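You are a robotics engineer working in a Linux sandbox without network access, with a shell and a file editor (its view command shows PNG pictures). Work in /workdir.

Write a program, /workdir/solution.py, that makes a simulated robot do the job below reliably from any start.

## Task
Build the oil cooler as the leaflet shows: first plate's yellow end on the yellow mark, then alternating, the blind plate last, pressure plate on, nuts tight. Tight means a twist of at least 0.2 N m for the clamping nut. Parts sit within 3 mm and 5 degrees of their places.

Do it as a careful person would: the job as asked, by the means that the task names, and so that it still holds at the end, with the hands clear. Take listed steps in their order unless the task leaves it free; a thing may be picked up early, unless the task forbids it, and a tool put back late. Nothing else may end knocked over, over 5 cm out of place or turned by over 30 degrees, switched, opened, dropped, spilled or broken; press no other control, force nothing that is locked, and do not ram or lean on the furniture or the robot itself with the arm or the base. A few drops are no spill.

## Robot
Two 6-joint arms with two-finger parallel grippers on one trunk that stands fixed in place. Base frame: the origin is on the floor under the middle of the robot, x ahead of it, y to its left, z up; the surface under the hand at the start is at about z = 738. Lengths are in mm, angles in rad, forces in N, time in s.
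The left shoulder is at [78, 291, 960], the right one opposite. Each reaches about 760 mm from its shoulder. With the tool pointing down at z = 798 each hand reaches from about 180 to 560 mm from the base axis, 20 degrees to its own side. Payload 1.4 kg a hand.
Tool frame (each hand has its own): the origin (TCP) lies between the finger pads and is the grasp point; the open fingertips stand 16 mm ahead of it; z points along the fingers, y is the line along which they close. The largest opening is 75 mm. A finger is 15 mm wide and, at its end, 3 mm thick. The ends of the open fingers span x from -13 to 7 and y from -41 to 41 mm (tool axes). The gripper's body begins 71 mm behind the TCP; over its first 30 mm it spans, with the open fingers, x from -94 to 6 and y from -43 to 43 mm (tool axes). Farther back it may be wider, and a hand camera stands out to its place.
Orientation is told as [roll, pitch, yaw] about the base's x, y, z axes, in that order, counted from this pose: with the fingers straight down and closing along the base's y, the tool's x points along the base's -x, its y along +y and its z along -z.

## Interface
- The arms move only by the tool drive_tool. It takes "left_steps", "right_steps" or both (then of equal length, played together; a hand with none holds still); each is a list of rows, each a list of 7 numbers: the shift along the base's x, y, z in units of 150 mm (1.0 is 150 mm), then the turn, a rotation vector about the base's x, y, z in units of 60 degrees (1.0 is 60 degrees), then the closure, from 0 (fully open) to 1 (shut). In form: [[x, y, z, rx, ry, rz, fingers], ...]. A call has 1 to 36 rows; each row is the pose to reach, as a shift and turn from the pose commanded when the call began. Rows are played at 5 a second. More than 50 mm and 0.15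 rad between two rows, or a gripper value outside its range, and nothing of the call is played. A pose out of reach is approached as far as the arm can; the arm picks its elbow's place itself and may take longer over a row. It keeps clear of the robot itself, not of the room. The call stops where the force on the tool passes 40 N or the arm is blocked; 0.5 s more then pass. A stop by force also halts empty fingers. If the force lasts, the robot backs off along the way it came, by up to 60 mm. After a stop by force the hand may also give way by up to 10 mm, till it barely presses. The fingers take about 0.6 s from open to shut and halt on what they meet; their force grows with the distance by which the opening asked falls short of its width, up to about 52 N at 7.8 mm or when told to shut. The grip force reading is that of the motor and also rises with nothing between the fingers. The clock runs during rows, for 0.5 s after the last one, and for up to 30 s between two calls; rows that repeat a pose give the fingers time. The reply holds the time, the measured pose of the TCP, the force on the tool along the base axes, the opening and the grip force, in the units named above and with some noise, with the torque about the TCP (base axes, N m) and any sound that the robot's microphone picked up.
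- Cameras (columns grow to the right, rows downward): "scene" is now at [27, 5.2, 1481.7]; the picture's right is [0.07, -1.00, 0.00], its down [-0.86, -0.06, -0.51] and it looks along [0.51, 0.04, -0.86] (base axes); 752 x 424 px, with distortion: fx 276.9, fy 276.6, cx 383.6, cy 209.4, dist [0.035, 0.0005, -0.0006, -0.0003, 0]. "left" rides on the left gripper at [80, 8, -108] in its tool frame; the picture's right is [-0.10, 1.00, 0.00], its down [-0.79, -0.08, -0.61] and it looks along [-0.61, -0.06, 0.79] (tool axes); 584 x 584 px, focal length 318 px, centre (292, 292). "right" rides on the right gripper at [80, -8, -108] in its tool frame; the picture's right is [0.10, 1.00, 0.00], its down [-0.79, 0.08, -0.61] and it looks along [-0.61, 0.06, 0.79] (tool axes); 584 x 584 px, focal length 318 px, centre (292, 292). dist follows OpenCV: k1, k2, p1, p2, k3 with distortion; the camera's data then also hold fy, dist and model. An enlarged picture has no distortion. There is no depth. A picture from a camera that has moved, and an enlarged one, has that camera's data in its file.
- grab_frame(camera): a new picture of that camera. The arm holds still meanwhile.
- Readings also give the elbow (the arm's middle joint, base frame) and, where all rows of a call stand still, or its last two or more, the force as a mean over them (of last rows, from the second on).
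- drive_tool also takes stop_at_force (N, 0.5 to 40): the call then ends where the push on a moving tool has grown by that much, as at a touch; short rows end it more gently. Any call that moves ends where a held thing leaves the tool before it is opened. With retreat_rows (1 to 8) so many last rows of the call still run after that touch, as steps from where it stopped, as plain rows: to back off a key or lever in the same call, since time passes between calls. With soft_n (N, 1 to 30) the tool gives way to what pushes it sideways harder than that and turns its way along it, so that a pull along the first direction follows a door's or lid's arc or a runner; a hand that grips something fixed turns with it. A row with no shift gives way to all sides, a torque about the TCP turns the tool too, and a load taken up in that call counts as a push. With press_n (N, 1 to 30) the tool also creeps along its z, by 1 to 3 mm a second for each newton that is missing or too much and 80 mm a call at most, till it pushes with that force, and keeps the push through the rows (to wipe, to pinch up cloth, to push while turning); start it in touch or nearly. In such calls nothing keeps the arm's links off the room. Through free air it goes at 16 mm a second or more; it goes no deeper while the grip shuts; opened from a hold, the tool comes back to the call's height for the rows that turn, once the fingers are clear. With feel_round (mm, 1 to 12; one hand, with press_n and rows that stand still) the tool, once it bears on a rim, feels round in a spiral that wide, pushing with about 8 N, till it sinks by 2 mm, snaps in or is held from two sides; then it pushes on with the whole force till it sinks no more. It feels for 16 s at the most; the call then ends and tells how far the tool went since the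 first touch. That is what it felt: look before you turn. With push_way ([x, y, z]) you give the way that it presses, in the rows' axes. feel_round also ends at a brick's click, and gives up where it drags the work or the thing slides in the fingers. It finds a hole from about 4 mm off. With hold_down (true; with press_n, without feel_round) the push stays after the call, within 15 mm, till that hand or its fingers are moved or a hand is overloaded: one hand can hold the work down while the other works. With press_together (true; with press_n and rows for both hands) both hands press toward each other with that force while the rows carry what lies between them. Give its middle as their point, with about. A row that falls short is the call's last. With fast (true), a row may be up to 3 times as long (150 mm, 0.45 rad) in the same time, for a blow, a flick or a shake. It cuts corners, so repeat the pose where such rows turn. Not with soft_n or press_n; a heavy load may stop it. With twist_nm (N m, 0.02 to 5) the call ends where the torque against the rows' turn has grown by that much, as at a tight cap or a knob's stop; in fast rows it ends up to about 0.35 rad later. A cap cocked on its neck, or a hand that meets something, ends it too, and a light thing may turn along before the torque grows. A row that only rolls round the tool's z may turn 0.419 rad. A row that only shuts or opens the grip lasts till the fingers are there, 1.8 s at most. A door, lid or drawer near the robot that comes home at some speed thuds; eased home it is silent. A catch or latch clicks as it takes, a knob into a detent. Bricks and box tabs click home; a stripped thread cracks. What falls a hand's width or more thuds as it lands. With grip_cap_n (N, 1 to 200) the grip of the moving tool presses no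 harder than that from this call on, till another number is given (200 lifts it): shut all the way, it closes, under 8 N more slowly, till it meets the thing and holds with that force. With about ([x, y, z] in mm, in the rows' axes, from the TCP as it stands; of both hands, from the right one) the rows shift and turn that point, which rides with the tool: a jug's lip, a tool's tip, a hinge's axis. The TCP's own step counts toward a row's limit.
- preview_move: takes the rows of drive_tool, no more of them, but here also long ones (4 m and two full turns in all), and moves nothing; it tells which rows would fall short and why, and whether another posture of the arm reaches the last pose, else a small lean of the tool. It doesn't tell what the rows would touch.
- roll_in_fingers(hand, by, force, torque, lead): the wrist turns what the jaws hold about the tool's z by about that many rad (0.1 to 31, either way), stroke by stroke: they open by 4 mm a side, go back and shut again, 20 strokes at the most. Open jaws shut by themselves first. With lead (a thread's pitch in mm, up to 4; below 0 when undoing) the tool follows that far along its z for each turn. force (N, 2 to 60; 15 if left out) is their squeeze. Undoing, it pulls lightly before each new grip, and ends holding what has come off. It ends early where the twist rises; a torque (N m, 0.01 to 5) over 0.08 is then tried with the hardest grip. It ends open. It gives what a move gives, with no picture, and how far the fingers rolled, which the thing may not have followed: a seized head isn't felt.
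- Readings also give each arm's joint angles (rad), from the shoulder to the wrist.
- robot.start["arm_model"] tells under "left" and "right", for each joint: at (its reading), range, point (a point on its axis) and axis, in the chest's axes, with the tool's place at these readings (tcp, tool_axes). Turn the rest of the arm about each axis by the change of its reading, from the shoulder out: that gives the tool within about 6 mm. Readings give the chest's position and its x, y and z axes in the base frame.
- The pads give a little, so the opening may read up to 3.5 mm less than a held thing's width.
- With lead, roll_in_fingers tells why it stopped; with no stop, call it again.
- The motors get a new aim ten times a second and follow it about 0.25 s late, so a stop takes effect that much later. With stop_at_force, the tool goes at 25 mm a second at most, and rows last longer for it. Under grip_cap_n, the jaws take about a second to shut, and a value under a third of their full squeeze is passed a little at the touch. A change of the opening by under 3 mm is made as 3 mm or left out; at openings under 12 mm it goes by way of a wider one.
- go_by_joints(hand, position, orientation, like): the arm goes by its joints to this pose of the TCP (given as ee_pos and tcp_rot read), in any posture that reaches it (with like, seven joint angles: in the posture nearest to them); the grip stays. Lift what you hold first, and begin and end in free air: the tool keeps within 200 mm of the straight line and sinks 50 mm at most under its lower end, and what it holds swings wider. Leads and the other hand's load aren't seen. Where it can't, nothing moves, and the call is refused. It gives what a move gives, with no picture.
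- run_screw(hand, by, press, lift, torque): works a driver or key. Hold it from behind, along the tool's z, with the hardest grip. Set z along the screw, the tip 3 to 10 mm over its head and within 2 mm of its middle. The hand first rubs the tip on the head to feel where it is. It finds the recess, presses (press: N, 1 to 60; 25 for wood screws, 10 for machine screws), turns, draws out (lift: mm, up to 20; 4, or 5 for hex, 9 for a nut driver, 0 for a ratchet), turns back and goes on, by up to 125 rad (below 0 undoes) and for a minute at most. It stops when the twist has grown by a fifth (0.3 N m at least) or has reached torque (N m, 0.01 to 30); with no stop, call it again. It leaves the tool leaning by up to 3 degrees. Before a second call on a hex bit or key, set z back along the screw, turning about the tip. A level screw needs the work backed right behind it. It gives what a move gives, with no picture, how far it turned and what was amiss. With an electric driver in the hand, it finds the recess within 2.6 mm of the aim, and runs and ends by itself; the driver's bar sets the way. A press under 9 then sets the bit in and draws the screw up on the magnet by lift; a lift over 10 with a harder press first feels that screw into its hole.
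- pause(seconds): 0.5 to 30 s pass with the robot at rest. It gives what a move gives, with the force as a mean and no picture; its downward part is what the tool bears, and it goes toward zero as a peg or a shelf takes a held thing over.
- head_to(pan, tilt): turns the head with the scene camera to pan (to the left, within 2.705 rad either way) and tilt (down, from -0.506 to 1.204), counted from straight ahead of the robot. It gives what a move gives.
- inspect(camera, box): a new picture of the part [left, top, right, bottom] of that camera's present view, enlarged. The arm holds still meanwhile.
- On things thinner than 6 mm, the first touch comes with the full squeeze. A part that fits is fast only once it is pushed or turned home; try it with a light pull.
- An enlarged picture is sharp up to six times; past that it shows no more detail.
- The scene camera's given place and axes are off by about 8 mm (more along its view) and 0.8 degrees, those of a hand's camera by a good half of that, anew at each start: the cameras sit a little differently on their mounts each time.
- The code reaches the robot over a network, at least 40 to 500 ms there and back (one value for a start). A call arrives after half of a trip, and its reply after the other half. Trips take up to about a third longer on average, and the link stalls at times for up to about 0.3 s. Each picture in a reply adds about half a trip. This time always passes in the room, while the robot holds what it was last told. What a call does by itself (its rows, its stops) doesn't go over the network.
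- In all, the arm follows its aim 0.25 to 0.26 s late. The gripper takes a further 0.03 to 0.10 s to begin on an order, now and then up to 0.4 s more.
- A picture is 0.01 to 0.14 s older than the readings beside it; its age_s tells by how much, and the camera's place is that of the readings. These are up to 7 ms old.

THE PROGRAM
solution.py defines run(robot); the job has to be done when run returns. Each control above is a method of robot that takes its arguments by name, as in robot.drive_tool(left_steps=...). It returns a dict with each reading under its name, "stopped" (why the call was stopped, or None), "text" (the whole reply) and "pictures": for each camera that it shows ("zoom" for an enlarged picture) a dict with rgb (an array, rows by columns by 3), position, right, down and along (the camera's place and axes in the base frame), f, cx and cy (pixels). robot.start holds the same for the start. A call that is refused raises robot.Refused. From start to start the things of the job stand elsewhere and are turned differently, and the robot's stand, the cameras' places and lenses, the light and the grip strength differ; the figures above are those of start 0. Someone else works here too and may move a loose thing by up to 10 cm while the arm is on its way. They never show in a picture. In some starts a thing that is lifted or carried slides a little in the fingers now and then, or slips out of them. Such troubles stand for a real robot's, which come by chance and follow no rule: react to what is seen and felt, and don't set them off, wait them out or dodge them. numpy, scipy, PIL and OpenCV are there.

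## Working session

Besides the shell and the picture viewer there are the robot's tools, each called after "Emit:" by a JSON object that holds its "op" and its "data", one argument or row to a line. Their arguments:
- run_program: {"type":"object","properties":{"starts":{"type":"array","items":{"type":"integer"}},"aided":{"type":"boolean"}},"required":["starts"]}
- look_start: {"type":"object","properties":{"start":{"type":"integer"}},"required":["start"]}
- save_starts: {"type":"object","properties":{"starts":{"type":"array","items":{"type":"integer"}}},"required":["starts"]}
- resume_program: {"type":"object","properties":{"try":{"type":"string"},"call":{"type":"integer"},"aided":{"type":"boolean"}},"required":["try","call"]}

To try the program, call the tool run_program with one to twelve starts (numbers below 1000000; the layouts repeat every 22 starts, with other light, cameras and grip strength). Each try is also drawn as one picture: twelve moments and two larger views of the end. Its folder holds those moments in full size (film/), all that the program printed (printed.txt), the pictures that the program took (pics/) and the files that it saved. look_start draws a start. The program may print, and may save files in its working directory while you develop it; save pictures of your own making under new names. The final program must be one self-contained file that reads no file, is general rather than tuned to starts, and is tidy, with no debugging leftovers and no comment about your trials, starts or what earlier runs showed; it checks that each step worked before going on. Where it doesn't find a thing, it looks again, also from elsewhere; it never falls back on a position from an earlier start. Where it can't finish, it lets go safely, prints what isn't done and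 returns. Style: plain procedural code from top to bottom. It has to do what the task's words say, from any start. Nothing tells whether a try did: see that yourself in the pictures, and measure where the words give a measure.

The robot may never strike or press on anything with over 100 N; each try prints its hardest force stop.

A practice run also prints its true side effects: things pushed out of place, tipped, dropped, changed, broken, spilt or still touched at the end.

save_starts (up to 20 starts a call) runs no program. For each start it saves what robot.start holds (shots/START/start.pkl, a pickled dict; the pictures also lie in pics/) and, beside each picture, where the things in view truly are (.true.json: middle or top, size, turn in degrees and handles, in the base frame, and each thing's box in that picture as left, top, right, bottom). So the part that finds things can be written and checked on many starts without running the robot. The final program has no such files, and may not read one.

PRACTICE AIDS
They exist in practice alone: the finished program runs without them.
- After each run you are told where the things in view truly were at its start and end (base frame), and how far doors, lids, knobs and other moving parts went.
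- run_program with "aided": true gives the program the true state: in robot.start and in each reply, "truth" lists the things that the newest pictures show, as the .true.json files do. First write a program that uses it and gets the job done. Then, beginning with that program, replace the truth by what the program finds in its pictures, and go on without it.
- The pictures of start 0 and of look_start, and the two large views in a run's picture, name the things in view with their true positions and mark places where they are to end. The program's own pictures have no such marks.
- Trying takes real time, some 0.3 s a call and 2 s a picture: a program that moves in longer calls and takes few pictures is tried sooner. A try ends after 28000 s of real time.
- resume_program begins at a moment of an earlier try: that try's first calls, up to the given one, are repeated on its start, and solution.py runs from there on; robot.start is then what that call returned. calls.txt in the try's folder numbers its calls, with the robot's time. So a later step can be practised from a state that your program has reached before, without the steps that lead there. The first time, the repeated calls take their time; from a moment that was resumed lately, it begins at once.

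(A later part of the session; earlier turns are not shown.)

```bash
cd /workdir; wc -l src/*; cat build.sh; cat src/a_geometry.py src/b_vision.py
```

```text
  129 src/a_geometry.py
  276 src/b_vision.py
  169 src/c_motion.py
  173 src/d_looking.py
  140 src/e_planning.py
  186 src/f_handling.py
  137 src/g_nuts.py
   94 src/h_job.py
   64 src/z_debug.py
 1368 total
#!/bin/bash
# build.sh [experiment.py] : development build;  build.sh final : clean build
cd /workdir/src
if [ "$1" = final ]; then cat [a-y]_*.py | grep -v '#dbg$' > ../solution.py
else cat [a-y]_*.py $1 z_debug.py > ../solution.py; fi
python -m py_compile ../solution.py; rm -rf ../__pycache__
"""Builds the plate oil cooler: eight channel plates, the blind plate, the pressure plate and four nuts.

Lengths are in mm and poses are 4 x 4 matrices. A part's frame lies in the middle of its top face, with x toward its
yellow end and z up. The arms are first calibrated against the cooler's base; after that every part is found with the
head camera, measured again with the hand camera, and checked once it has been put in place.
"""
import contextlib
import functools
import itertools

import cv2
import numpy as np
from numpy.linalg import inv, norm
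from scipy.optimize import least_squares
from scipy.spatial.transform import Rotation

SIDE = {"left": 1.0, "right": -1.0}
OTHER = {"left": "right", "right": "left"}
DOWN = np.diag([-1.0, 1.0, -1.0])
DEG = np.pi / 180
TIP = 12.3                  # fingertips ahead of the TCP
BASE_HEIGHT = 52.0          # top of the cooler's base over the table
RAIL_HEIGHT = 14.0
PLATE_ON_RAILS = 16.0       # top of a plate's sheet over the table
PLATE_STEP = 4.0
COVER_THICKNESS = 8.0
NUT_HEIGHT = 16.0
COVER_TOP = 9 * PLATE_STEP + COVER_THICKNESS
PIN_HEIGHT = 64.0
STUD_HEIGHT = 57.2
PINS = [(89.0, 0.0), (-89.0, 0.0)]
STUDS = [(52.0, 37.0), (-52.0, -37.0), (-52.0, 37.0), (52.0, -37.0)]
BODIES = {"plate": [((-95, -29, -2), (95, 29, 2))],       # the boxes that a part fills, by two corners each
          "cover": [((-107, -48, -COVER_THICKNESS), (107, 48, 0)), ((-20, -7, 0), (20, 7, 26))],
          "nut": [((-12, -12, -NUT_HEIGHT), (12, 12, 0))]}

world = {}                  # the robot, the base's pose, the head camera's correction, the parts seen last
arms = {}                   # for each hand: its readings, its commanded pose and its calibration


# ---------------------------------------------------------------- geometry

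def rot(vector):
    return cv2.Rodrigues(np.array(vector, float))[0]


def rotvec(R):
    return Rotation.from_matrix(R).as_rotvec()


def rx(angle):
    return rot([angle, 0, 0])


def ry(angle):
    return rot([0, angle, 0])


def rz(angle):
    return rot([0, 0, angle])


def pose(place=(0, 0, 0), R=np.eye(3)):
    T = np.eye(4)
    T[:3, :3], T[:3, 3] = R, place
    return T


def raised(T, height):
    return pose([0, 0, height]) @ T


def heading(T):
    return np.arctan2(T[1, 0], T[0, 0])


def levelled(T):
    return pose(T[:3, 3], rz(heading(T)))


def apply(T, points):
    return np.asarray(points, float) @ T[:3, :3].T + T[:3, 3]


def nudge(T, change):
    return T @ pose(change[:3], rot(change[3:]))


def gap(A, B):
    """The shift and turn that lead from A to B, in A's axes."""
    D = inv(A) @ B
    return np.r_[D[:3, 3], rotvec(D[:3, :3])]


def unit(vectors):
    return vectors / (norm(vectors, axis=-1, keepdims=True) + 1e-12)


def forward(hand, q):
    """The tool's pose for six joint angles."""
    s, forearm = SIDE[hand], 1.811 - q[1] - q[2]
    pitch = ry(q[1] + q[2] + q[3] - np.pi)
    R = pitch @ rx(s * (q[4] - np.pi / 2)) @ rz(s * q[5]) @ DOWN
    wrist = [20 + 264 * np.sin(q[1]) + 252.2 * np.cos(forearm), 0, 264 * np.cos(q[1]) + 252.2 * np.sin(forearm)]
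    return pose([60, 300 * s, 960], rz(-s * q[0])) @ pose(wrist - 74 * pitch[:, 2] + R @ [44, 0, 166.3], R)


def inverse(hand, T):
    """The joint angles for a pose of the tool, and how many mm the arm could stretch further."""
    s, R = SIDE[hand], T[:3, :3]
    wrist = T[:3, 3] - R @ [44, 0, 166.3] - [60, 300 * s, 960]
    azimuth = np.arctan2(wrist[1], wrist[0])
    M = rz(-azimuth) @ R @ DOWN
    pitch, lean, roll = np.arctan2(M[0, 2], M[2, 2]), -np.arcsin(M[1, 2]), np.arctan2(M[1, 0], M[1, 1])
    out, up = np.hypot(wrist[0], wrist[1]) - 20 + 74 * np.sin(pitch), wrist[2] + 74 * np.cos(pitch)
    span = np.hypot(out, up)
    bend = np.arccos(np.clip((span ** 2 - 264 ** 2 - 252.2 ** 2) / (2 * 264 * 252.2), -1, 1))
    rise = np.arctan2(up, out) + np.arctan2(252.2 * np.sin(bend), 264 + 252.2 * np.cos(bend))
    shoulder, elbow = np.pi / 2 - rise, 1.811 - np.pi / 2 + bend
    q = [-s * azimuth, shoulder, elbow, pitch + np.pi - shoulder - elbow, np.pi / 2 + s * lean, s * roll]
    return np.array(q), 516.2 - span


def spare_reach(hand, T):
    """How far a pose lies within the arm's stretch and the wrist's limits; below zero it is out of reach."""
    q, stretch = inverse(hand, T)
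    q = q - arms[hand]["offsets"]
    return min(stretch - 5, 200 * (1.48 - abs(q[3])), 200 * (2.02 - abs(q[5])))


# ---------------------------------------------------------------- edge models of the parts

BLUE, YELLOW, LINE, DARK, ANY = range(5)    # what lies on the inner side of an edge


def stroke(points, kind, z=0.0, wall=0, step=4.0):
    """Samples along a polyline with its inside on the left: place, direction, kind, whether a wall drops from it."""
    points = np.array([list(p) + [z] * (3 - len(p)) for p in points], float)
    rows = []
    for a, b in zip(points[:-1], points[1:]):
        n = max(1, int(norm(b - a) / step))
        rows += [[*(a + (b - a) * (i + 0.5) / n), *unit(b - a), kind, wall] for i in range(n)]
    return np.array(rows)


def circle(x, y, z, radius, kind, n=12, way=1, wall=0):
    angles = np.arange(n) * 2 * np.pi / n
    return np.array([[x + radius * c, y + radius * s, z, -s * way, c * way, 0, kind, wall]
                     for c, s in zip(np.cos(angles), np.sin(angles))])


def shape(edges, posts=(), block=None):
    """A model: edge samples, upright cylinders (x, y, radius, from, to) and the corner of a block that hides them."""
    return dict(edges=np.vstack(edges), posts=posts, block=block)


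def base_shape(top=None, with_top=True):
    """The cooler's base. A top part, given as (kind, pose), hides what is under it and may lend its own edges."""
    edges = [stroke([(84, 50), (-105, 50), (-110, 45), (-110, -45), (-105, -50), (84, -50)], BLUE, wall=1, step=5),
             stroke([(84, -50), (84, 50)], BLUE),
             stroke([(84, -50), (110, -50), (110, 50), (84, 50)], YELLOW, wall=1)]
    edges += [circle(x, y, PIN_HEIGHT, 1.5, ANY, 6) for x, y in PINS]
    edges += [circle(x, y, STUD_HEIGHT, 2.15, ANY, 6) for x, y in STUDS]
    posts = [(x, y, 4.4, 20, 50) for x, y in PINS] + [(x, y, 4.0, 25, 50) for x, y in STUDS]
    if top is None:
        return shape(edges + [circle(x, y, 0, 7.2, BLUE, 10, -1) for x in (67, -67) for y in (14.5, -14.5)], posts)
    kind, T = top
    if with_top:
        own = SHAPES[kind]["edges"]
        edges.append(np.c_[apply(T, own[:, :3]), own[:, 3:6] @ T[:3, :3].T, own[:, 6:]])
    return shape(edges, posts, (*BODIES[kind][0][1][:2], T[2, 3] - 1.5))


def plate_shape():
    gasket = [(0, -26), (53.3, -26), (53.3, -8), (60.3, -1), (79.5, 6), (79.5, 20), (74, 26), (0, 26)]
    end = [(78, -29), (91, -29), (95, -25), (95, -5.4), (83.6, -5.4), (83.6, 5.4), (95, 5.4), (95, 25), (91, 29),
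           (78, 29)]
    return shape([stroke(gasket, LINE, 0.8), stroke([(-x, y) for x, y in gasket], LINE, 0.8),
                  circle(67, -14.5, 0.8, 9.7, LINE, 16), circle(-67, -14.5, 0.8, 9.7, LINE, 16),
                  stroke([(56, 24), (56, -3)], YELLOW), stroke([(56, -29)] + end + [(56, 29)], YELLOW, wall=1),
                  stroke([(-x, -y) for x, y in end], ANY, wall=1)])


def cover_shape():
    rim = [(-103, -48), (103, -48), (107, -44), (107, 44), (103, 48)]
    edges = [stroke([(s * x, s * y) for x, y in rim], BLUE, wall=1, step=5) for s in (1, -1)]
    edges += [circle(x, y, 0, 4.85, BLUE, way=-1) for x, y in PINS]
    edges += [circle(x, y, 0, 4.4, BLUE, way=-1) for x, y in STUDS]
    return shape(edges)


def finger_shape(opening):
    """The outline of both fingers as their own camera sees it, in the tool's frame."""
    rim = [(-32, 0, -24), (-26, 0, -14), (-19, 0, -4), (-11, 0, 6), (-4, 0, TIP), (6, 0, TIP), (6, 1.7, TIP),
           (6, 6, -14), (6, 17.5, -44)]
    return shape([stroke([(x, s * (opening / 2 + y), z) for x, y, z in rim][::-s], DARK, step=1.5) for s in (1, -1)])


SHAPES = {"plate": plate_shape(), "cover": cover_shape(), "bore": shape([circle(0, 0, 0, 4.3, DARK, 48)]),
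          "nut": shape([circle(0, 0, 0, 4.3, DARK, 24), circle(0, 0, 0, 12.7, YELLOW, 36, wall=1)])}


# ---------------------------------------------------------------- fitting models to pictures

def pixels(pic, points):
    """Where points, given in the camera's frame, lie in the picture."""
    return points[..., :2] / np.maximum(points[..., 2:], 1.0) * pic["f"] + [pic["cx"] - 0.5, pic["cy"] - 0.5]


def project(pic, T, points):
    return pixels(pic, apply(inv(pic["pose"]) @ T, points))


def sample(image, at):
    at = at.astype(np.float32)
    return cv2.remap(image, at[..., 0], at[..., 1], cv2.INTER_LINEAR, borderMode=cv2.BORDER_REPLICATE)


def camera_pose(picture):
    axes = np.stack([picture["right"], picture["down"], picture["along"]], 1)
    return pose(picture["position"], Rotation.from_matrix(axes).as_matrix())


def prepare(picture, T):
    """A picture taken from the pose T, with a mask of the pixels that can be used."""
    free = np.zeros(picture["rgb"].shape[:2], np.uint8)
    free[2:-2, 2:-2] = 1
    return dict(picture, pose=T, free=free, image=cv2.GaussianBlur(picture["rgb"].astype(np.float32), (0, 0), 0.6))


def mask_out(pic, T, corners):
    """The picture without what a convex body at T hides."""
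    hull = cv2.convexHull(np.clip(project(pic, T, corners), -5000, 5000).round().astype(np.int32))
    free = cv2.fillConvexPoly(pic["free"].copy(), hull, 0)
    return dict(pic, free=cv2.polylines(free, [hull], True, 0, 6))


def mask_gripper(pic, tool, opening):
    for s in (1, -1):
        for part in ([(6, 0, TIP), (6, 2, TIP), (-5, 0, TIP), (-12, 0, 6), (6, 6, -14), (-27, 0, -14)],
                     [(6, 6, -14), (6, 0, -14), (-27, 0, -14), (6, 27, -56), (6, 0, -56), (-60, 0, -50)]):
            pic = mask_out(pic, tool, [(x, s * (opening / 2 + y), z) for x, y, z in part])
    return mask_out(pic, tool, list(itertools.product((10, -94), (-68, 68), (-54, -110))))


def visible_edges(model, eye):
    rows = [model["edges"]]
    for x, y, radius, low, high in model["posts"]:
        side = unit(np.array([y - eye[1], eye[0] - x])) * radius
        rows += [stroke([(*c, low), (*c, high)], ANY, step=5) for c in ((x, y) + side, (x, y) - side)]
    edges = np.vstack(rows)
    if model["block"] is None:
        return edges
    ray = unit(eye - edges[:, :3]) + 1e-9
    near, far = np.sort([(s * np.array(model["block"]) - edges[:, :3]) / ray for s in (1, -1)], axis=0)
    return edges[far.min(1) < np.maximum(near.max(1), 0)]


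def match(pic, model, T, reach):
    """For the samples of a model at T (camera frame): place, normal, nearest fitting edge pixel and its weight."""
    eye = inv(T)[:3, 3]
    edges = visible_edges(model, eye)
    at = pixels(pic, apply(T, edges[:, :3]))
    seen = sample(pic["free"], at[None])[0] > 0
    if seen.sum() < max(20, 0.2 * len(edges)):
        return None
    edges, at = edges[seen], at[seen]
    points, way, kind = edges[:, :3], edges[:, 3:6], edges[:, 6]
    outward = np.cross(way, [0, 0, 1.0])
    along = pixels(pic, apply(T, points + way)) - at
    normal = unit(along)[:, ::-1] * [-1, 1]
    width = np.abs(np.sum((pixels(pic, apply(T, points + outward)) - at) * normal, 1))
    across = np.where(kind == LINE, np.maximum(1.7 * width + 0.3, 1.3), 1.0)[:, None, None] * normal[:, None]
    steps = np.arange(-reach - 0.5, reach + 0.6, 0.5)
    line = at[:, None] + steps[:, None] * normal[:, None]
    inner, middle, outer = [sum(sample(pic["image"], line + k * across + j * along[:, None]) for j in (-0.7, 0, 0.7)) / 3
                            for k in (-1, 0, 1)]
    change = inner - outer
    bluer = change[..., 2] - change[..., 0]
    walled = ((edges[:, 7] > 0) & (np.sum(outward * unit(eye - points), 1) > 0.08))[:, None]
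    contrast = np.choose(kind.astype(int)[:, None], [
        np.where(walled, change[..., 2], bluer), np.where(walled, change[..., 0], -bluer),
        np.minimum(inner.max(2), outer.max(2)) - middle.max(2), -change.mean(2), norm(change, axis=2) / 1.7])
    contrast = contrast / (middle.mean((1, 2))[:, None] + 15)
    a, b, c = contrast[:, :-2], contrast[:, 1:-1], contrast[:, 2:]
    merit = np.where((b >= a) & (b > c) & (b > 0.04), b / (np.abs(b) + 0.3), 0) * np.exp(-(steps[1:-1] / reach) ** 2)
    best = np.arange(len(edges)), merit.argmax(1)
    a, b, c, found = a[best], b[best], c[best], merit[best] > 0
    offset = steps[1:-1][best[1]] + np.where(found, 0.25 * (c - a) / np.maximum(2 * b - a - c, 1e-6), 0)
    return points, normal, at + normal * offset[:, None], found * np.clip(b / 0.15, 0, 1)


def fit(pic, model, guess, slack, reaches=(12, 8, 5, 3, 2, 2)):
    """Pulls a model from its guessed pose onto the picture's edges; gives its pose and the share of edges found."""
    first = T = inv(pic["pose"]) @ guess
    prior = np.diag(1 / np.square(slack))
    for reach in reaches:
        matched = match(pic, model, T, reach)
        if matched is None:
            return guess, 0.0
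        points, normal, found, weight = matched
        for _ in range(4):
            P = apply(T, points)
            miss = np.sum((found - pixels(pic, P)) * normal, 1)
            slope = np.c_[normal, -np.sum(normal * P[:, :2], 1) / P[:, 2]] * pic["f"] / P[:, 2:] @ T[:3, :3]
            J = np.c_[slope, np.cross(points, slope)]
            w = weight / (1 + (miss / (0.35 * reach)) ** 2) ** 2 / (0.5 * reach) ** 2
            T = nudge(T, np.linalg.solve(J.T @ (J * w[:, None]) + prior, J.T @ (w * miss) + prior @ gap(T, first)))
    return pic["pose"] @ T, float(np.mean(weight * (np.abs(miss) < 0.5 * reaches[-1])))


def best_fit(pic, model, guesses, slack, reaches=(12, 8, 5, 3, 2, 2)):
    """The best of the fits from several guesses; it stops at the first one that is beyond doubt."""
    best = None, -1.0
    for guess in guesses:
        best = max(best, fit(pic, model, guess, slack, reaches), key=lambda result: result[1])
        if best[1] > 0.85:
            break
    return best


def along_sight(pic, T, height):
    """T moved along the line of sight until it lies that much higher."""
    sight = pic["pose"][:3, 3] - T[:3, 3]
    return pose(sight * height / sight[2]) @ T


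def from_above(pic, T, half, scale):
    """The picture laid onto the plane z = 0 of T, rows along y and columns along x, and which of it is in view."""
    x, y = np.meshgrid(*[np.arange(-int(h / scale), int(h / scale) + 1) * scale for h in half])
    at = project(pic, T, np.dstack([x, y, 0 * x]))
    blur = 0.4 * scale * pic["f"] / norm(T[:3, 3] - pic["pose"][:3, 3])
    return sample(cv2.GaussianBlur(pic["image"], (0, 0), blur), at), sample(pic["free"], at)


def peaks(score, scale, count, apart):
    """The highest separate cells of a map from above, and their shifts from its middle."""
    score, found = score.astype(np.float32), []
    while len(found) < count and score.max() > 0:
        row, col = np.unravel_index(score.argmax(), score.shape)
        found.append(((row, col), [(col - score.shape[1] // 2) * scale, (row - score.shape[0] // 2) * scale, 0]))
        cv2.circle(score, (int(col), int(row)), int(apart / scale), 0, -1)
    return found


def search(pic, model, T, radius, turns, count=1, scale=1.5):
    """The likeliest poses of a flat part in the plane of T, within radius (x, y) of it and at the given turns."""
    size = int(125 / scale)
    top, free = from_above(pic, T, np.add(radius, 125), scale)
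    level = cv2.GaussianBlur(top.mean(2), (0, 0), 5) + 15
    gy, gx = np.gradient(cv2.GaussianBlur(top[..., 2] - top[..., 0], (0, 0), 0.7)) / level
    strength = np.hypot(gx, gy) + 0.1
    line = cv2.morphologyEx(top.max(2), cv2.MORPH_BLACKHAT, np.ones((5, 5))) / level
    line = line / (line + 0.3)
    maps = [cv2.GaussianBlur((m * free).astype(np.float32), (0, 0), 1.3)
            for m in (gx / strength, gy / strength, 2 * (line - cv2.GaussianBlur(line, (0, 0), 4)))]
    edges = model["edges"][model["edges"][:, 6] != ANY]
    sign = (edges[:, 6] == BLUE) * 1.0 - (edges[:, 6] == YELLOW)
    scores = []
    for turn in turns:
        points, way = edges[:, :3] @ rz(turn).T, edges[:, 3:6] @ rz(turn).T
        cells = tuple(np.round(points[:, 1::-1] / scale).astype(int).T + size)
        total = 0
        for image, weight in zip(maps, (-way[:, 1] * sign, way[:, 0] * sign, edges[:, 6] == LINE)):
            if weight.any():
                stamp = np.zeros((2 * size + 1, 2 * size + 1), np.float32)
                np.add.at(stamp, cells, weight)
                total = total + cv2.matchTemplate(image, stamp, cv2.TM_CCORR)
        scores.append(total)
    which = np.argmax(scores, 0)
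    return [T @ pose(shift, rz(turns[which[cell]])) for cell, shift in peaks(np.max(scores, 0), scale, count, 30)]


def search_nuts(pic, T, radius, count):
    """Places in the plane of T where an even, brass-coloured ring surrounds a black hole."""
    top, free = from_above(pic, T, np.add(radius, 12), 1.0)
    distance = np.hypot(*np.mgrid[-12:13, -12:13])

    def mean(image, low, high):
        band = ((distance >= low) & (distance <= high)).astype(np.float32)
        return cv2.filter2D(image, -1, band / band.sum())

    ring = mean(top, 6.5, 10.5)
    spread = np.sqrt(np.maximum(mean(top ** 2, 6.5, 10.5) - ring ** 2, 0).sum(2))
    score = 0.7 - (mean(top[..., 0], 0, 2.5) + 1.5 * spread + 3) / (ring[..., 0] + 3)
    score *= (ring[..., 2] < 0.75 * ring[..., 0]) & (mean(free.astype(np.float32), 0, 10.5) > 0.9)
    return [T @ pose(shift) for _, shift in peaks(score, 1.0, count, 20)]


def is_blind(pic, T):
    """Whether the plate at T lacks the ports that a channel plate has inside its gasket."""
    port, slack = shape([circle(0, 0, 0, 7.2, ANY, 24)]), (0.7, 0.7, 0.1, 0.001, 0.001, 0.001)
    return all(fit(pic, port, T @ pose([x, 14.5, 0]), slack, (3, 2, 2))[1] < 0.6 for x in (67, -67))


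def find_lying(pic, kind, around, radius, turns, count, least=0.7):
    """Parts of one kind that lie flat near the plane of the pose `around`, as (pose, quality), the best first."""
    model, slack = SHAPES[kind], (20, 20, 1, 0.001, 0.001, 0.001) if kind == "nut" else (20, 20, 6, 0.008, 0.008, 0.1)
    if kind == "nut":
        found = [fit(pic, model, T, slack, (3, 2, 2)) for T in search_nuts(pic, around, radius, count)]
    else:
        found = [best_fit(pic, model, [along_sight(pic, T, height) for height in (0, 4, -4, -14)], slack,
                          (8, 5, 3, 2, 2)) for T in search(pic, model, around, radius, turns, count)]
    return sorted([part for part in found if part[1] > least], key=lambda part: -part[1])
```

```bash
cd /workdir; cat src/c_motion.py src/d_looking.py src/e_planning.py
```

```text
# ---------------------------------------------------------------- moving the arms

FRICTION = np.array([0.0055, 0.013, 0.007, 0.0045, 0.005, 0.0045])     # how far each joint trails its command
STIFFNESS = np.array([80.0, 80.0, 80.0, 10.0, 10.0, 10.0])             # N m per rad of each joint
LEVER = np.array([480.0, 520.0, 330.0, 240.0, 170.0, 90.0])            # mm at the work per rad of each joint
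PLAY = 0.0024                                                          # of the first joint, behind its motor
WEIGHTS = {"plate": 0.5, "cover": 4.2, "nut": 0.4}


class Trouble(Exception):
    """A step did not go as it should have."""


class Unseen(Trouble):
    """A camera did not find what it was to look at."""


def play_left(turned):
    """The share of the first joint's lag that remains after a turn: a quick swing takes most of it up."""
    return 0.3 if abs(turned) > 1.5 * DEG else 1.0


def keep_pose(hand, T):
    arm = arms[hand]
    turned = inverse(hand, T)[0][0] - inverse(hand, arm.get("read", T))[0][0]
    arm.update(read=T, play=np.clip(arm["play"] - turned, -PLAY, PLAY) * play_left(turned))


def keep_readings(reply):
    for hand, arm in arms.items():
        R = Rotation.from_euler("xyz", reply[hand + "_tcp_rot"]).as_matrix() @ DOWN
        keep_pose(hand, pose(reply[hand + "_ee_pos"], R))
        arm.update(opening=reply[hand + "_gripper_width"], torque=np.array(reply[hand + "_torque"]))


def joints(hand):
    arm = arms[hand]
    return inverse(hand, arm["read"])[0] + arm["offsets"] + [arm["play"], 0, 0, 0, 0, 0]


def tool_pose(hand):
    """Where the tool truly is, by the readings and the calibration."""
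    return forward(hand, joints(hand))


def between(A, B, step=30.0, turn=0.12):
    """Poses along the straight way from A to B, without A."""
    shift, spin = B[:3, 3] - A[:3, 3], rotvec(B[:3, :3] @ A[:3, :3].T)
    n = max(1, int(np.ceil(max(norm(shift) / step, norm(spin) / turn))))
    return [pose(A[:3, 3] + shift * k / n, rot(spin * k / n) @ A[:3, :3]) for k in range(1, n + 1)]


def command(hand, aims, **options):
    """Plays commanded poses; tells why the robot stopped, or None."""
    arm = arms[hand]
    pace = 2 if options.get("fast") else 1
    aims = [T for A, B in zip([arm["aim"]] + aims, aims) for T in between(A, B, 48, 0.148 * pace)]
    for first in range(0, len(aims), 36):
        part, now = aims[first:first + 36], arm["aim"]
        rows = [[*(T[:3, 3] - now[:3, 3]) / 150, *rotvec(T[:3, :3] @ now[:3, :3].T) / (60 * DEG), arm["closure"]]
                for T in part]
        reply = world["robot"].drive_tool(**{hand + "_steps": np.round(rows, 6).tolist()}, **options)
        keep_readings(reply)
        arm["aim"] = part[-1]
        if reply["stopped"] or "out of reach" in reply["text"]:
            note("STOPPED", hand, reply["text"])  #dbg
            arm["aim"] = arm["read"]
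            return reply["stopped"] or "the pose was not reached"
    return None


def sag(hand, q):
    """How far the joints give way to each newton that hangs from the fingertips."""
    heights = [apply(forward(hand, q + step), [0, 0, TIP])[2] for step in np.eye(7, 6) / 1000]
    return (heights[6] - np.array(heights[:6])) / STIFFNESS


def follow(hand, path, **options):
    """Takes the tool along true poses, leading each joint by its friction and its load."""
    arm = arms[hand]
    start = passed = joints(hand)
    way, aims = np.zeros(6), []
    for T in path:
        q = inverse(hand, T)[0]
        moves = np.abs(q - passed) * LEVER > 0.4
        way = np.where(moves, np.sign(q - passed) * [play_left(2 * (q - passed)[0]), 1, 1, 1, 1, 1], way)
        passed = np.where(moves, q, passed)
        aims.append(forward(hand, q - arm["offsets"] + arm["bias"] + FRICTION * way - arm["load"] * sag(hand, q)))
    stopped = command(hand, aims, **options)
    trace("follow", hand=hand, start=start, q=q, end=joints(hand), bias=arm["bias"].copy(), way=way, n=len(path), load=arm["load"])  #dbg
    if stopped:
        raise Trouble(f"the {hand} arm was stopped: {stopped}")
    return (q - joints(hand)) * np.abs(way)


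def move(hand, T, step=30.0):
    """Goes straight to T through free air."""
    short = follow(hand, between(tool_pose(hand), T, step))
    arms[hand]["bias"] += 0.15 * np.clip(short, -0.012, 0.012)


def miss(hand, T):
    """How far the tool is off T: sideways, in height, and by its turn at 50 mm from the TCP."""
    now = tool_pose(hand)
    return np.array([norm((now - T)[:2, 3]), abs((now - T)[2, 3]), 50 * norm(gap(now, T)[3:])])


def settle(hand, T, within=(1.0, 1.5, 0.7), tries=8):
    """Goes to T through free air and corrects until the tool rests there."""
    for _ in range(tries):
        if np.all(miss(hand, T) < within):
            return
        move(hand, T, 15.0)


def set_fingers(hand, opening):
    arm = arms[hand]
    arm["closure"] = 1 - opening / 75
    command(hand, [arm["aim"]] * 2)


def facing(yaw, tilt=0.0):
    """The tool's axes: turned by yaw from straight down, and tilted about the closing line, camera down for tilt < 0."""
    return rz(yaw) @ DOWN @ ry(tilt)


def within_reach(hand, T, pivot=None):
    """T, brought within the arm's reach: leaned about the pivot if there is one, else drawn toward the shoulder."""
    inward = unit(np.array([60 - T[0, 3], 300 * SIDE[hand] - T[1, 3], 0]))
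    for step in range(150):
        q, stretch = inverse(hand, T)
        if q[3] - arms[hand]["offsets"][3] > 1.48 or (stretch < 5 and pivot is not None and step < 30):
            about = pose(T[:3, 3] if pivot is None else pivot)
            T = about @ pose(R=rot(0.5 * DEG * np.cross([0, 0, 1], inward))) @ inv(about) @ T
        elif stretch < 5:
            T = pose(max(1, 5 - stretch) * inward) @ T
        else:
            break
    return T


def travel(hand, goal, height):
    """Rises to the height, crosses over there by the way that the wrist can turn, and sinks to the goal."""
    now = tool_pose(hand)
    A, B = [within_reach(hand, raised(T, max(0, height - T[2, 3]))) for T in (now, goal)]
    yaw_a, yaw_b = [SIDE[hand] * (q[5] - q[0]) for q in (inverse(hand, A)[0], inverse(hand, B)[0])]
    lean_a, lean_b = rz(-yaw_a) @ A[:3, :3], rz(-yaw_b) @ B[:3, :3]
    shift, spin = B[:3, 3] - A[:3, 3], rotvec(lean_b @ lean_a.T)
    n = 1 + int(max(norm(shift) / 40, np.hypot(yaw_b - yaw_a, norm(spin)) / 0.135))
    across = [pose(A[:3, 3] + k * shift, rz(yaw_a + k * (yaw_b - yaw_a)) @ rot(k * spin) @ lean_a)
              for k in np.arange(1, n + 1) / n]
    path = between(now, A) + [A] + across + between(B, goal)
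    short = follow(hand, [within_reach(hand, T) for T in path])
    arms[hand]["bias"] += 0.15 * np.clip(short, -0.012, 0.012)


def parking_pose(hand):
    return pose([190, 530 * SIDE[hand], 1005], DOWN)


def is_parked(hand):
    return norm((tool_pose(hand) - parking_pose(hand))[:3, 3]) < 50


def park(hand):
    if not is_parked(hand):
        travel(hand, parking_pose(hand), 980)


# ---------------------------------------------------------------- looking and calibrating

def zoom_box(pic, place, width):
    """The part of a picture that shows so many mm around a place."""
    rows, cols = pic["rgb"].shape[:2]
    depth = apply(inv(pic["pose"]), place)[2]
    half = min(pic["f"] * width / depth, cols) / 2 * np.array([1, rows / cols])
    middle = np.clip(project(pic, pose(), place), half, [cols, rows] - half)
    return [int(round(edge)) for edge in (*(middle - half), *(middle + half))]


def fetch_picture(camera, box=None):
    robot = world["robot"]
    reply = robot.grab_frame(camera=camera) if box is None else robot.inspect(camera=camera, box=box)
    return next(iter(reply["pictures"].values()))


def scene_picture(place, width):
    picture = fetch_picture("scene", zoom_box(world["scene"], place, width))
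    return prepare(picture, world["scene"]["pose"])


def hand_picture(hand, box=None):
    arm = arms[hand]
    picture = fetch_picture(hand, box)
    keep_pose(hand, camera_pose(picture) @ inv(arm["given mount"]))
    tool = tool_pose(hand)
    return mask_gripper(prepare(picture, tool @ arm["mount"]), tool, arm["opening"])


def viewpoint(hand, place, R, distance, above=0.25):
    """The tool's pose with axes R from which its camera sees a place, so many rad above the picture's middle."""
    mount = arms[hand]["mount"]
    seen = apply(mount, distance * np.array([0, -np.sin(above), np.cos(above)]))
    return within_reach(hand, pose(place - R @ seen, R), place)


def find_base():
    """Finds the cooler's base with the head camera and levels that camera by it."""
    model = base_shape()
    for pan, tilt in ((0.0, 1.0), (0.25, 0.9), (-0.25, 0.9)):
        keep_readings(world["robot"].head_to(pan=pan, tilt=tilt))
        world["robot"].pause(seconds=0.5)
        picture = fetch_picture("scene")
        world["scene"] = prepare(picture, camera_pose(picture))
        middle = pose([500, 0, 738 + BASE_HEIGHT])
        pic = scene_picture(middle[:3, 3], 1100)
        guesses = search(pic, model, middle, (180, 400), np.arange(0, 360, 4) * DEG, 3, 2.5)
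        rough, _ = best_fit(pic, model, guesses, (20, 20, 20, 0.02, 0.02, 0.1))
        pic = scene_picture(rough[:3, 3], 400)
        guesses = [along_sight(pic, levelled(rough), height) for height in (0, -15, 15)]
        base, quality = best_fit(pic, model, guesses, (20, 20, 20, 0.03, 0.03, 0.1))
        if quality > 0.72:
            world["base"], world["base in scene"] = levelled(base), inv(pic["pose"]) @ base
            return
    raise Trouble("the cooler's base was not found")


def measure_mount(hand):
    """Finds how the camera sits on the hand from the outline of the open fingers."""
    arm = arms[hand]
    pic = prepare(fetch_picture(hand), arm["given mount"])
    guesses = [pose([0, y, z]) for z in (4, -6, 14) for y in (0, -6, 6)]
    tool, quality = best_fit(pic, finger_shape(arm["opening"]), guesses, (6, 6, 8, 0.008, 0.008, 0.008),
                             (20, 12, 8, 5, 3, 2, 2))
    note("fingers", hand, gap(pose(), tool), quality)  #dbg
    if quality > 0.6:
        arm["mount"] = inv(tool) @ arm["given mount"]
        arm["fingers"].append(inv(arm["mount"])[:3, 3])


def solve_calibration(views, first_base):
    """Fits the base's pose, the joints' offsets and the cameras' mounts to all views of the base."""
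    def adopt(x):
        world["base"] = nudge(first_base, [*x[:3], 0, 0, x[3]])
        for arm, part in zip(arms.values(), x[4:].reshape(2, 12)):
            arm["offsets"], arm["mount"] = part[:6], nudge(arm["given mount"], part[6:])

    def misfit(x):
        adopt(x * spread)
        seen = [gap(world["base"], forward(hand, q + arms[hand]["offsets"]) @ arms[hand]["mount"] @ base)
                / [0.8, 0.8, 0.5, 0.003, 0.003, 0.003] for hand, q, base in views]
        fingers = [apply(arm["mount"], tcp) / [1.2, 0.6, 1.5] for arm in arms.values() for tcp in arm["fingers"]]
        return np.concatenate([x] + seen + fingers)

    spread = np.array([15, 15, 15, 0.015] + ([0.02] * 3 + [0.05, 0.05, 0.03] + [5] * 3 + [0.01] * 3) * 2)
    result = least_squares(misfit, np.zeros(28))
    adopt(result.x * spread)
    note("calibration", np.abs(result.fun[28:]).max(), world["base"][:3, 3], [(a["offsets"] / DEG, gap(a["given mount"], a["mount"])[:3], [apply(a["mount"], t) for t in a["fingers"]]) for a in arms.values()])  #dbg
    world["table"] = world["base"][2, 3] - BASE_HEIGHT
    world["scene"]["pose"] = world["base"] @ inv(world["base in scene"])


def calibrate():
    """Each hand looks at the base from several sides."""
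    first_base, model, views = world["base"], base_shape(), []
    for hand, s in SIDE.items():
        for yaw, tilt, distance in ((-20, 10, 330), (-30, -15, 340), (-90, -10, 310), (-100, 20, 270), (50, 25, 270)):
            base = world["base"]
            travel(hand, viewpoint(hand, base[:3, 3], facing(s * yaw * DEG, tilt * DEG), distance), base[2, 3] + 130)
            if len(arms[hand]["fingers"]) < 2:
                measure_mount(hand)
            pic = hand_picture(hand)
            guesses = itertools.chain([base], (T for height in (0, -20, 20, -40, 40) for T in search(
                pic, model, raised(base, height), (80, 80), np.arange(-12, 13, 2) * DEG, 1, 2.5)))
            seen, quality = best_fit(pic, model, guesses, (30, 30, 30, 0.1, 0.1, 0.1), (16, 12, 8, 8, 5, 3, 2, 2))
            note("view", hand, quality, gap(base, seen))  #dbg
            if quality > 0.75:
                views.append((hand, joints(hand) - arms[hand]["offsets"], inv(pic["pose"]) @ seen))
                solve_calibration(views, first_base)
        if sum(view[0] == hand for view in views) < 3:
            raise Trouble(f"the {hand} hand's camera did not find the base")
        park(hand)


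LYING = {"plate": (PLATE_ON_RAILS, np.arange(0, 360, 5) * DEG, 10),        # height, turns and number to search for
         "cover": (COVER_THICKNESS, np.arange(0, 180, 4) * DEG, 3),
         "nut": (NUT_HEIGHT, (0.0,), 8)}


def survey():
    """Finds the loose parts with the head camera, both arms out of the way; gives the pictures."""
    for hand in SIDE:
        park(hand)
    base = world["base"]
    middles = [pose([500, base[1, 3] + side, world["table"]]) for side in (0, 340, -340)]
    pics = [scene_picture(middle[:3, 3], 780) for middle in middles]
    world["parts"] = {kind: [] for kind in LYING}
    for kind, (height, turns, count) in LYING.items():
        seen = [(abs(T[1, 3] - middle[1, 3]), T, pic) for middle, pic in zip(middles, pics)
                for T, _ in find_lying(pic, kind, raised(middle, height), (280, 340), turns, count)]
        for _, T, pic in sorted(seen, key=lambda sight: sight[0]):
            known = any(norm(T[:3, 3] - part["pose"][:3, 3]) < 15 for part in world["parts"][kind])
            on_cooler = any(np.all(np.abs(gap(base, along_sight(pic, T, base[2, 3] + up - T[2, 3]))[:2]) < (110, 45))
                            for up in range(0, 80, 10))
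            if not known and not (on_cooler and (kind == "nut" or T[2, 3] > base[2, 3] - 10)):
                world["parts"][kind].append(dict(pose=T, blind=kind == "plate" and is_blind(pic, T)))
    note("SURVEY", [(kind, [(p["pose"], p["blind"]) for p in parts]) for kind, parts in world["parts"].items()])  #dbg
    return pics


def map_clutter(pics):
    """Notes how much room to leave over the plates' rails and over other bright things, such as racks and leaflets."""
    def disc(cells):
        return cv2.getStructuringElement(cv2.MORPH_ELLIPSE, (cells, cells))

    middle, green = pose([500, world["base"][1, 3], world["table"] + 30]), 0
    for pic in pics:
        for to_block, half in obstacles():
            pic = mask_out(pic, inv(to_block), list(itertools.product(*zip(-half - 6, half + 6))))
        top, free = from_above(pic, middle, (320, 760), 2.0)
        green = np.maximum(green, top[..., 1] * free)
    bright = cv2.morphologyEx(np.uint8(green > 1.4 * np.median(green[green > 0])), cv2.MORPH_CLOSE, disc(15))
    cv2.drawContours(bright, cv2.findContours(bright, cv2.RETR_EXTERNAL, cv2.CHAIN_APPROX_NONE)[0], -1, 1, -1)
    bright = cv2.morphologyEx(bright, cv2.MORPH_OPEN, disc(19))
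    heights = 40.0 * cv2.dilate(bright, disc(7)) + 135.0 * cv2.erode(bright, disc(11))
    for part, x in itertools.product(world["parts"]["plate"], (55, -55)):
        ends = (apply(inv(middle) @ part["pose"], [(x, -44, 0), (x, 44, 0)])[:, :2] + (320, 760)) / 2
        heights = np.maximum(heights, cv2.polylines(0 * heights, [np.int32(ends.round())], False, RAIL_HEIGHT, 8))
    world["clutter"] = middle[:2, 3] - (322, 762), np.float32(np.pad(heights, 1))
    cv2.imwrite("clutter.png", np.uint8(np.dstack([green, green, np.maximum(green, 255 * (heights > 0))])))  #dbg


def begin(robot):
    world.update(robot=robot, top=None)
    for hand in SIDE:
        arms[hand] = dict(offsets=np.zeros(6), bias=np.zeros(6), play=0.0, load=0.0, closure=0.0, fingers=[], grip=None)
    keep_readings(robot.start)
    for hand, arm in arms.items():
        arm["aim"], arm["view"] = arm["read"], robot.start["pictures"][hand]
        arm["given mount"] = arm["mount"] = inv(arm["read"]) @ camera_pose(arm["view"])


# ---------------------------------------------------------------- choosing grips

OUT_OF_REACH = 1000.0       # the least that a pose costs which the arm cannot take


def block(T, low, high):
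    """An obstacle: a box between two corners in the frame T."""
    return inv(T @ pose(np.add(low, high) / 2)), np.subtract(high, low) / 2


def obstacles(without=None):
    """The cooler as far as it is built, and the loose parts."""
    base = world["base"]
    blocks = [block(base, (-115, -55, -BASE_HEIGHT), (115, 55, -44)), block(base, (-110, -50, -44), (110, 50, 0))]
    blocks += [block(base, (x - 4, y - 4, 0), (x + 4, y + 4, PIN_HEIGHT)) for x, y in PINS]
    blocks += [block(base, (x - 4, y - 4, 0), (x + 4, y + 4, STUD_HEIGHT)) for x, y in STUDS]
    placed = [(kind, part["pose"]) for kind, parts in world["parts"].items() for part in parts if part is not without]
    if world["top"]:
        placed.append((world["top"][0], base @ world["top"][1]))
    return blocks + [block(T, *corners) for kind, T in placed for corners in BODIES[kind]]


@functools.cache
def hand_points(hand, opening):
    """Points on the fingers, the gripper's body, the wrist and the camera, in the tool's frame."""
    points = []
    for up in np.arange(0, 80, 5.0):
        back = np.interp(up, [0, 6, 26, 41, 51, 66], [-4, -11, -28, -43, -54, -94])
        thick = np.interp(up, [0, 26, 63], [2, 7, 25])
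        points += [(x, s * (opening / 2 + y), TIP - up) for x in np.linspace(back, 6, 2 + int((6 - back) / 8))
                   for y in np.linspace(0, thick, 2 + int(thick / 10)) for s in (1, -1)]
    points += itertools.product(np.linspace(-94, 6, 11), np.linspace(-50, 50, 11), (-65, -90))
    points += [(-44 + 38 * np.cos(a), 38 * np.sin(a), z) for a in np.arange(0, 6.2, 0.39) for z in range(-260, -90, 20)]
    points += itertools.product(range(9, 100, 10), 8 * SIDE[hand] + np.array([-13, 0, 13]), (-103, -129))
    return np.array(points, float)


def clearance(points, blocks):
    beyond = [np.abs(apply(T, points)) - half for T, half in blocks]
    return min((norm(np.maximum(d, 0), axis=1) + np.minimum(d.max(1), 0)).min() for d in beyond)


def make_grip(spot, yaw, tilt, lean, width, slack, cost, final):
    """A way to hold a part: the tool's pose in the part's frame, with the higher fingertip at the spot's depth.

    A final grip leaves free what has to go onto the cooler; the others only serve to bring a part nearer."""
    upright = rz(yaw * DEG) @ rx(lean * DEG)
    R, opening = upright @ facing(0, tilt * DEG), width + slack
    tips = np.array(spot, float) - upright[:, 2] * opening / 2 * abs(np.tan(lean * DEG))
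    tips += upright[:, 2] * max(0, opening / 2 * abs(np.sin(lean * DEG)) - tips[2] - PLATE_ON_RAILS + 1)
    return dict(hold=pose(tips - R @ [1, 0, TIP], R), up=upright[:, 2], width=width * np.cos(lean * DEG),
                opening=opening, cost=cost, final=final)


GRIPS = {
    "plate": [make_grip((0, 0, -5), yaw, tilt, lean, 58, 12, abs(tilt + 20) / 10 + abs(lean), tilt < -8)
              for yaw in (0, 180) for tilt in (-31, -26, -20, -14, 0, 15) for lean in (0, 5, -5)]
    + [make_grip((end * 91.7, y, -6), 90 - 90 * end, tilt, lean, 23.6, 7,
                 10 + abs(tilt + 10) / 10 + lean ** 2 / 20, False)
       for end in (1, -1) for y in (17.2, -17.2) for tilt in range(-20, 31, 10) for lean in range(-22, 23, 2)],
    "cover": [make_grip((0, 0, 9), yaw, tilt, 0, 14, 24, abs(tilt + 20) / 10, True)
              for yaw in (0, 180) for tilt in range(-45, 1, 5)]
    + [make_grip((0, 0, 9), yaw, tilt, 0, 40, 18, 10 + abs(tilt + 10) / 10, True)
       for yaw in (90, 270) for tilt in range(-40, 1, 10)],
    "nut": [make_grip((0, 0, -9), yaw, tilt, 0, 26, 14, abs(tilt + 15) / 5, True)
            for yaw in range(0, 360, 15) for tilt in (0, -8, -15, -22, -28, -34, -40)]}


def strain(hand, T):
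    """What working at a pose costs: the arm is the less exact, the more it is stretched."""
    spare = spare_reach(hand, T)
    return OUT_OF_REACH - 10 * spare if spare < 0 else 8 * np.exp(-spare / 10)


def is_clear(hand, grip, T, blocks, margin=4.0):
    """Whether the hand can come down on a part at T without touching anything else."""
    points = apply(T @ grip["hold"], hand_points(hand, grip["opening"]))
    corner, heights = world["clutter"]
    floor = world["table"] + sample(heights, (points[None, :, :2] - corner) / 2)[0]
    return (np.all(points[:, 2] > floor + margin - 6)
            and all(clearance(points + height * T[:3, :3] @ grip["up"], blocks) > margin for height in (0, 25)))


def has_room(kind, T, blocks):
    (left, near, bottom), (right, far, _) = BODIES[kind][0]
    underside = list(itertools.product(np.linspace(left, right, 20), np.linspace(near, far, 5), (bottom,)))
    return clearance(apply(T, underside), blocks) > 8


def over_seat(base, seat, height, roll=0.0):
    """A part's pose at a height over the base and above its seat, rolled about the base's long axis."""
    return base @ pose([*seat[:2, 3], height], rx(roll) @ seat[:3, :3])


def seating(hand, kind, hold, seats, height=None):
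    """The cheapest way to bring a held part onto one of its seats: cost, seat, and the roll that the reach asks for."""
    above, rolls = {"plate": (PIN_HEIGHT + 10, range(-8, 9)), "cover": (PIN_HEIGHT + 16, range(-2, 3)),
                    "nut": (STUD_HEIGHT + NUT_HEIGHT + 8, (0,))}[kind]
    ways = [(strain(hand, over_seat(world["base"], seat, height or above, roll * DEG) @ hold) + 0.6 * abs(roll),
             seat, roll * DEG) for seat in seats for roll in rolls]
    return min(ways, key=lambda way: way[0])


def plan(kind, parts, seats):
    """The next move toward getting one of the parts onto a seat: part, hand, grip, and a place to put it down first
    if no hand can do it in one go."""
    finals = [(grip["cost"] + seating(hand, kind, grip["hold"], seats)[0], hand, grip)
              for hand in SIDE for grip in GRIPS[kind] if grip["final"]]

    def direct(T, blocks):
        ways = [(cost + strain(hand, T @ grip["hold"]), hand, grip) for cost, hand, grip in finals if cost < OUT_OF_REACH]
        return next((way for way in sorted(ways, key=lambda way: way[0])
                     if way[0] < OUT_OF_REACH and is_clear(*way[1:], T, blocks)), None)

    def distance(part):
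        return norm((world["base"] @ seats[0] - part["pose"])[:3, 3]) / 30

    ways = [(way[0] + distance(part), part, *way[1:], None) for part in parts
            if (way := direct(part["pose"], obstacles(part)))]
    if ways:
        return min(ways, key=lambda way: way[0])[1:]
    for part in parts:
        blocks = obstacles(part)
        rests = [(way[0], T) for T in free_rests(kind, blocks) if (way := direct(T, blocks))]
        for hand, grip in itertools.product(SIDE, GRIPS[kind]):
            first = grip["cost"] + strain(hand, part["pose"] @ grip["hold"])
            ways += [(first + strain(hand, T @ grip["hold"]) + then + norm(gap(part["pose"], T)[3:])
                      + norm(gap(part["pose"], T)[:3]) / 50, part, hand, grip, T) for then, T in rests if first < OUT_OF_REACH]
    for cost, part, hand, grip, T in sorted(ways, key=lambda way: way[0]):
        if cost < OUT_OF_REACH and all(is_clear(hand, grip, at, obstacles(part)) for at in (part["pose"], T)):
            return part, hand, grip, T
    raise Trouble(f"no {kind} was found that a hand can get at")


def free_rests(kind, blocks):
    """Poses where a part can be put down for a while: places that other parts have left."""
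    return [T @ pose(R=rz(turn)) for T in world["rests"][kind] if has_room(kind, T, blocks)
            for turn in np.arange(0, 360, 45 if kind == "nut" else 180) * DEG]
```

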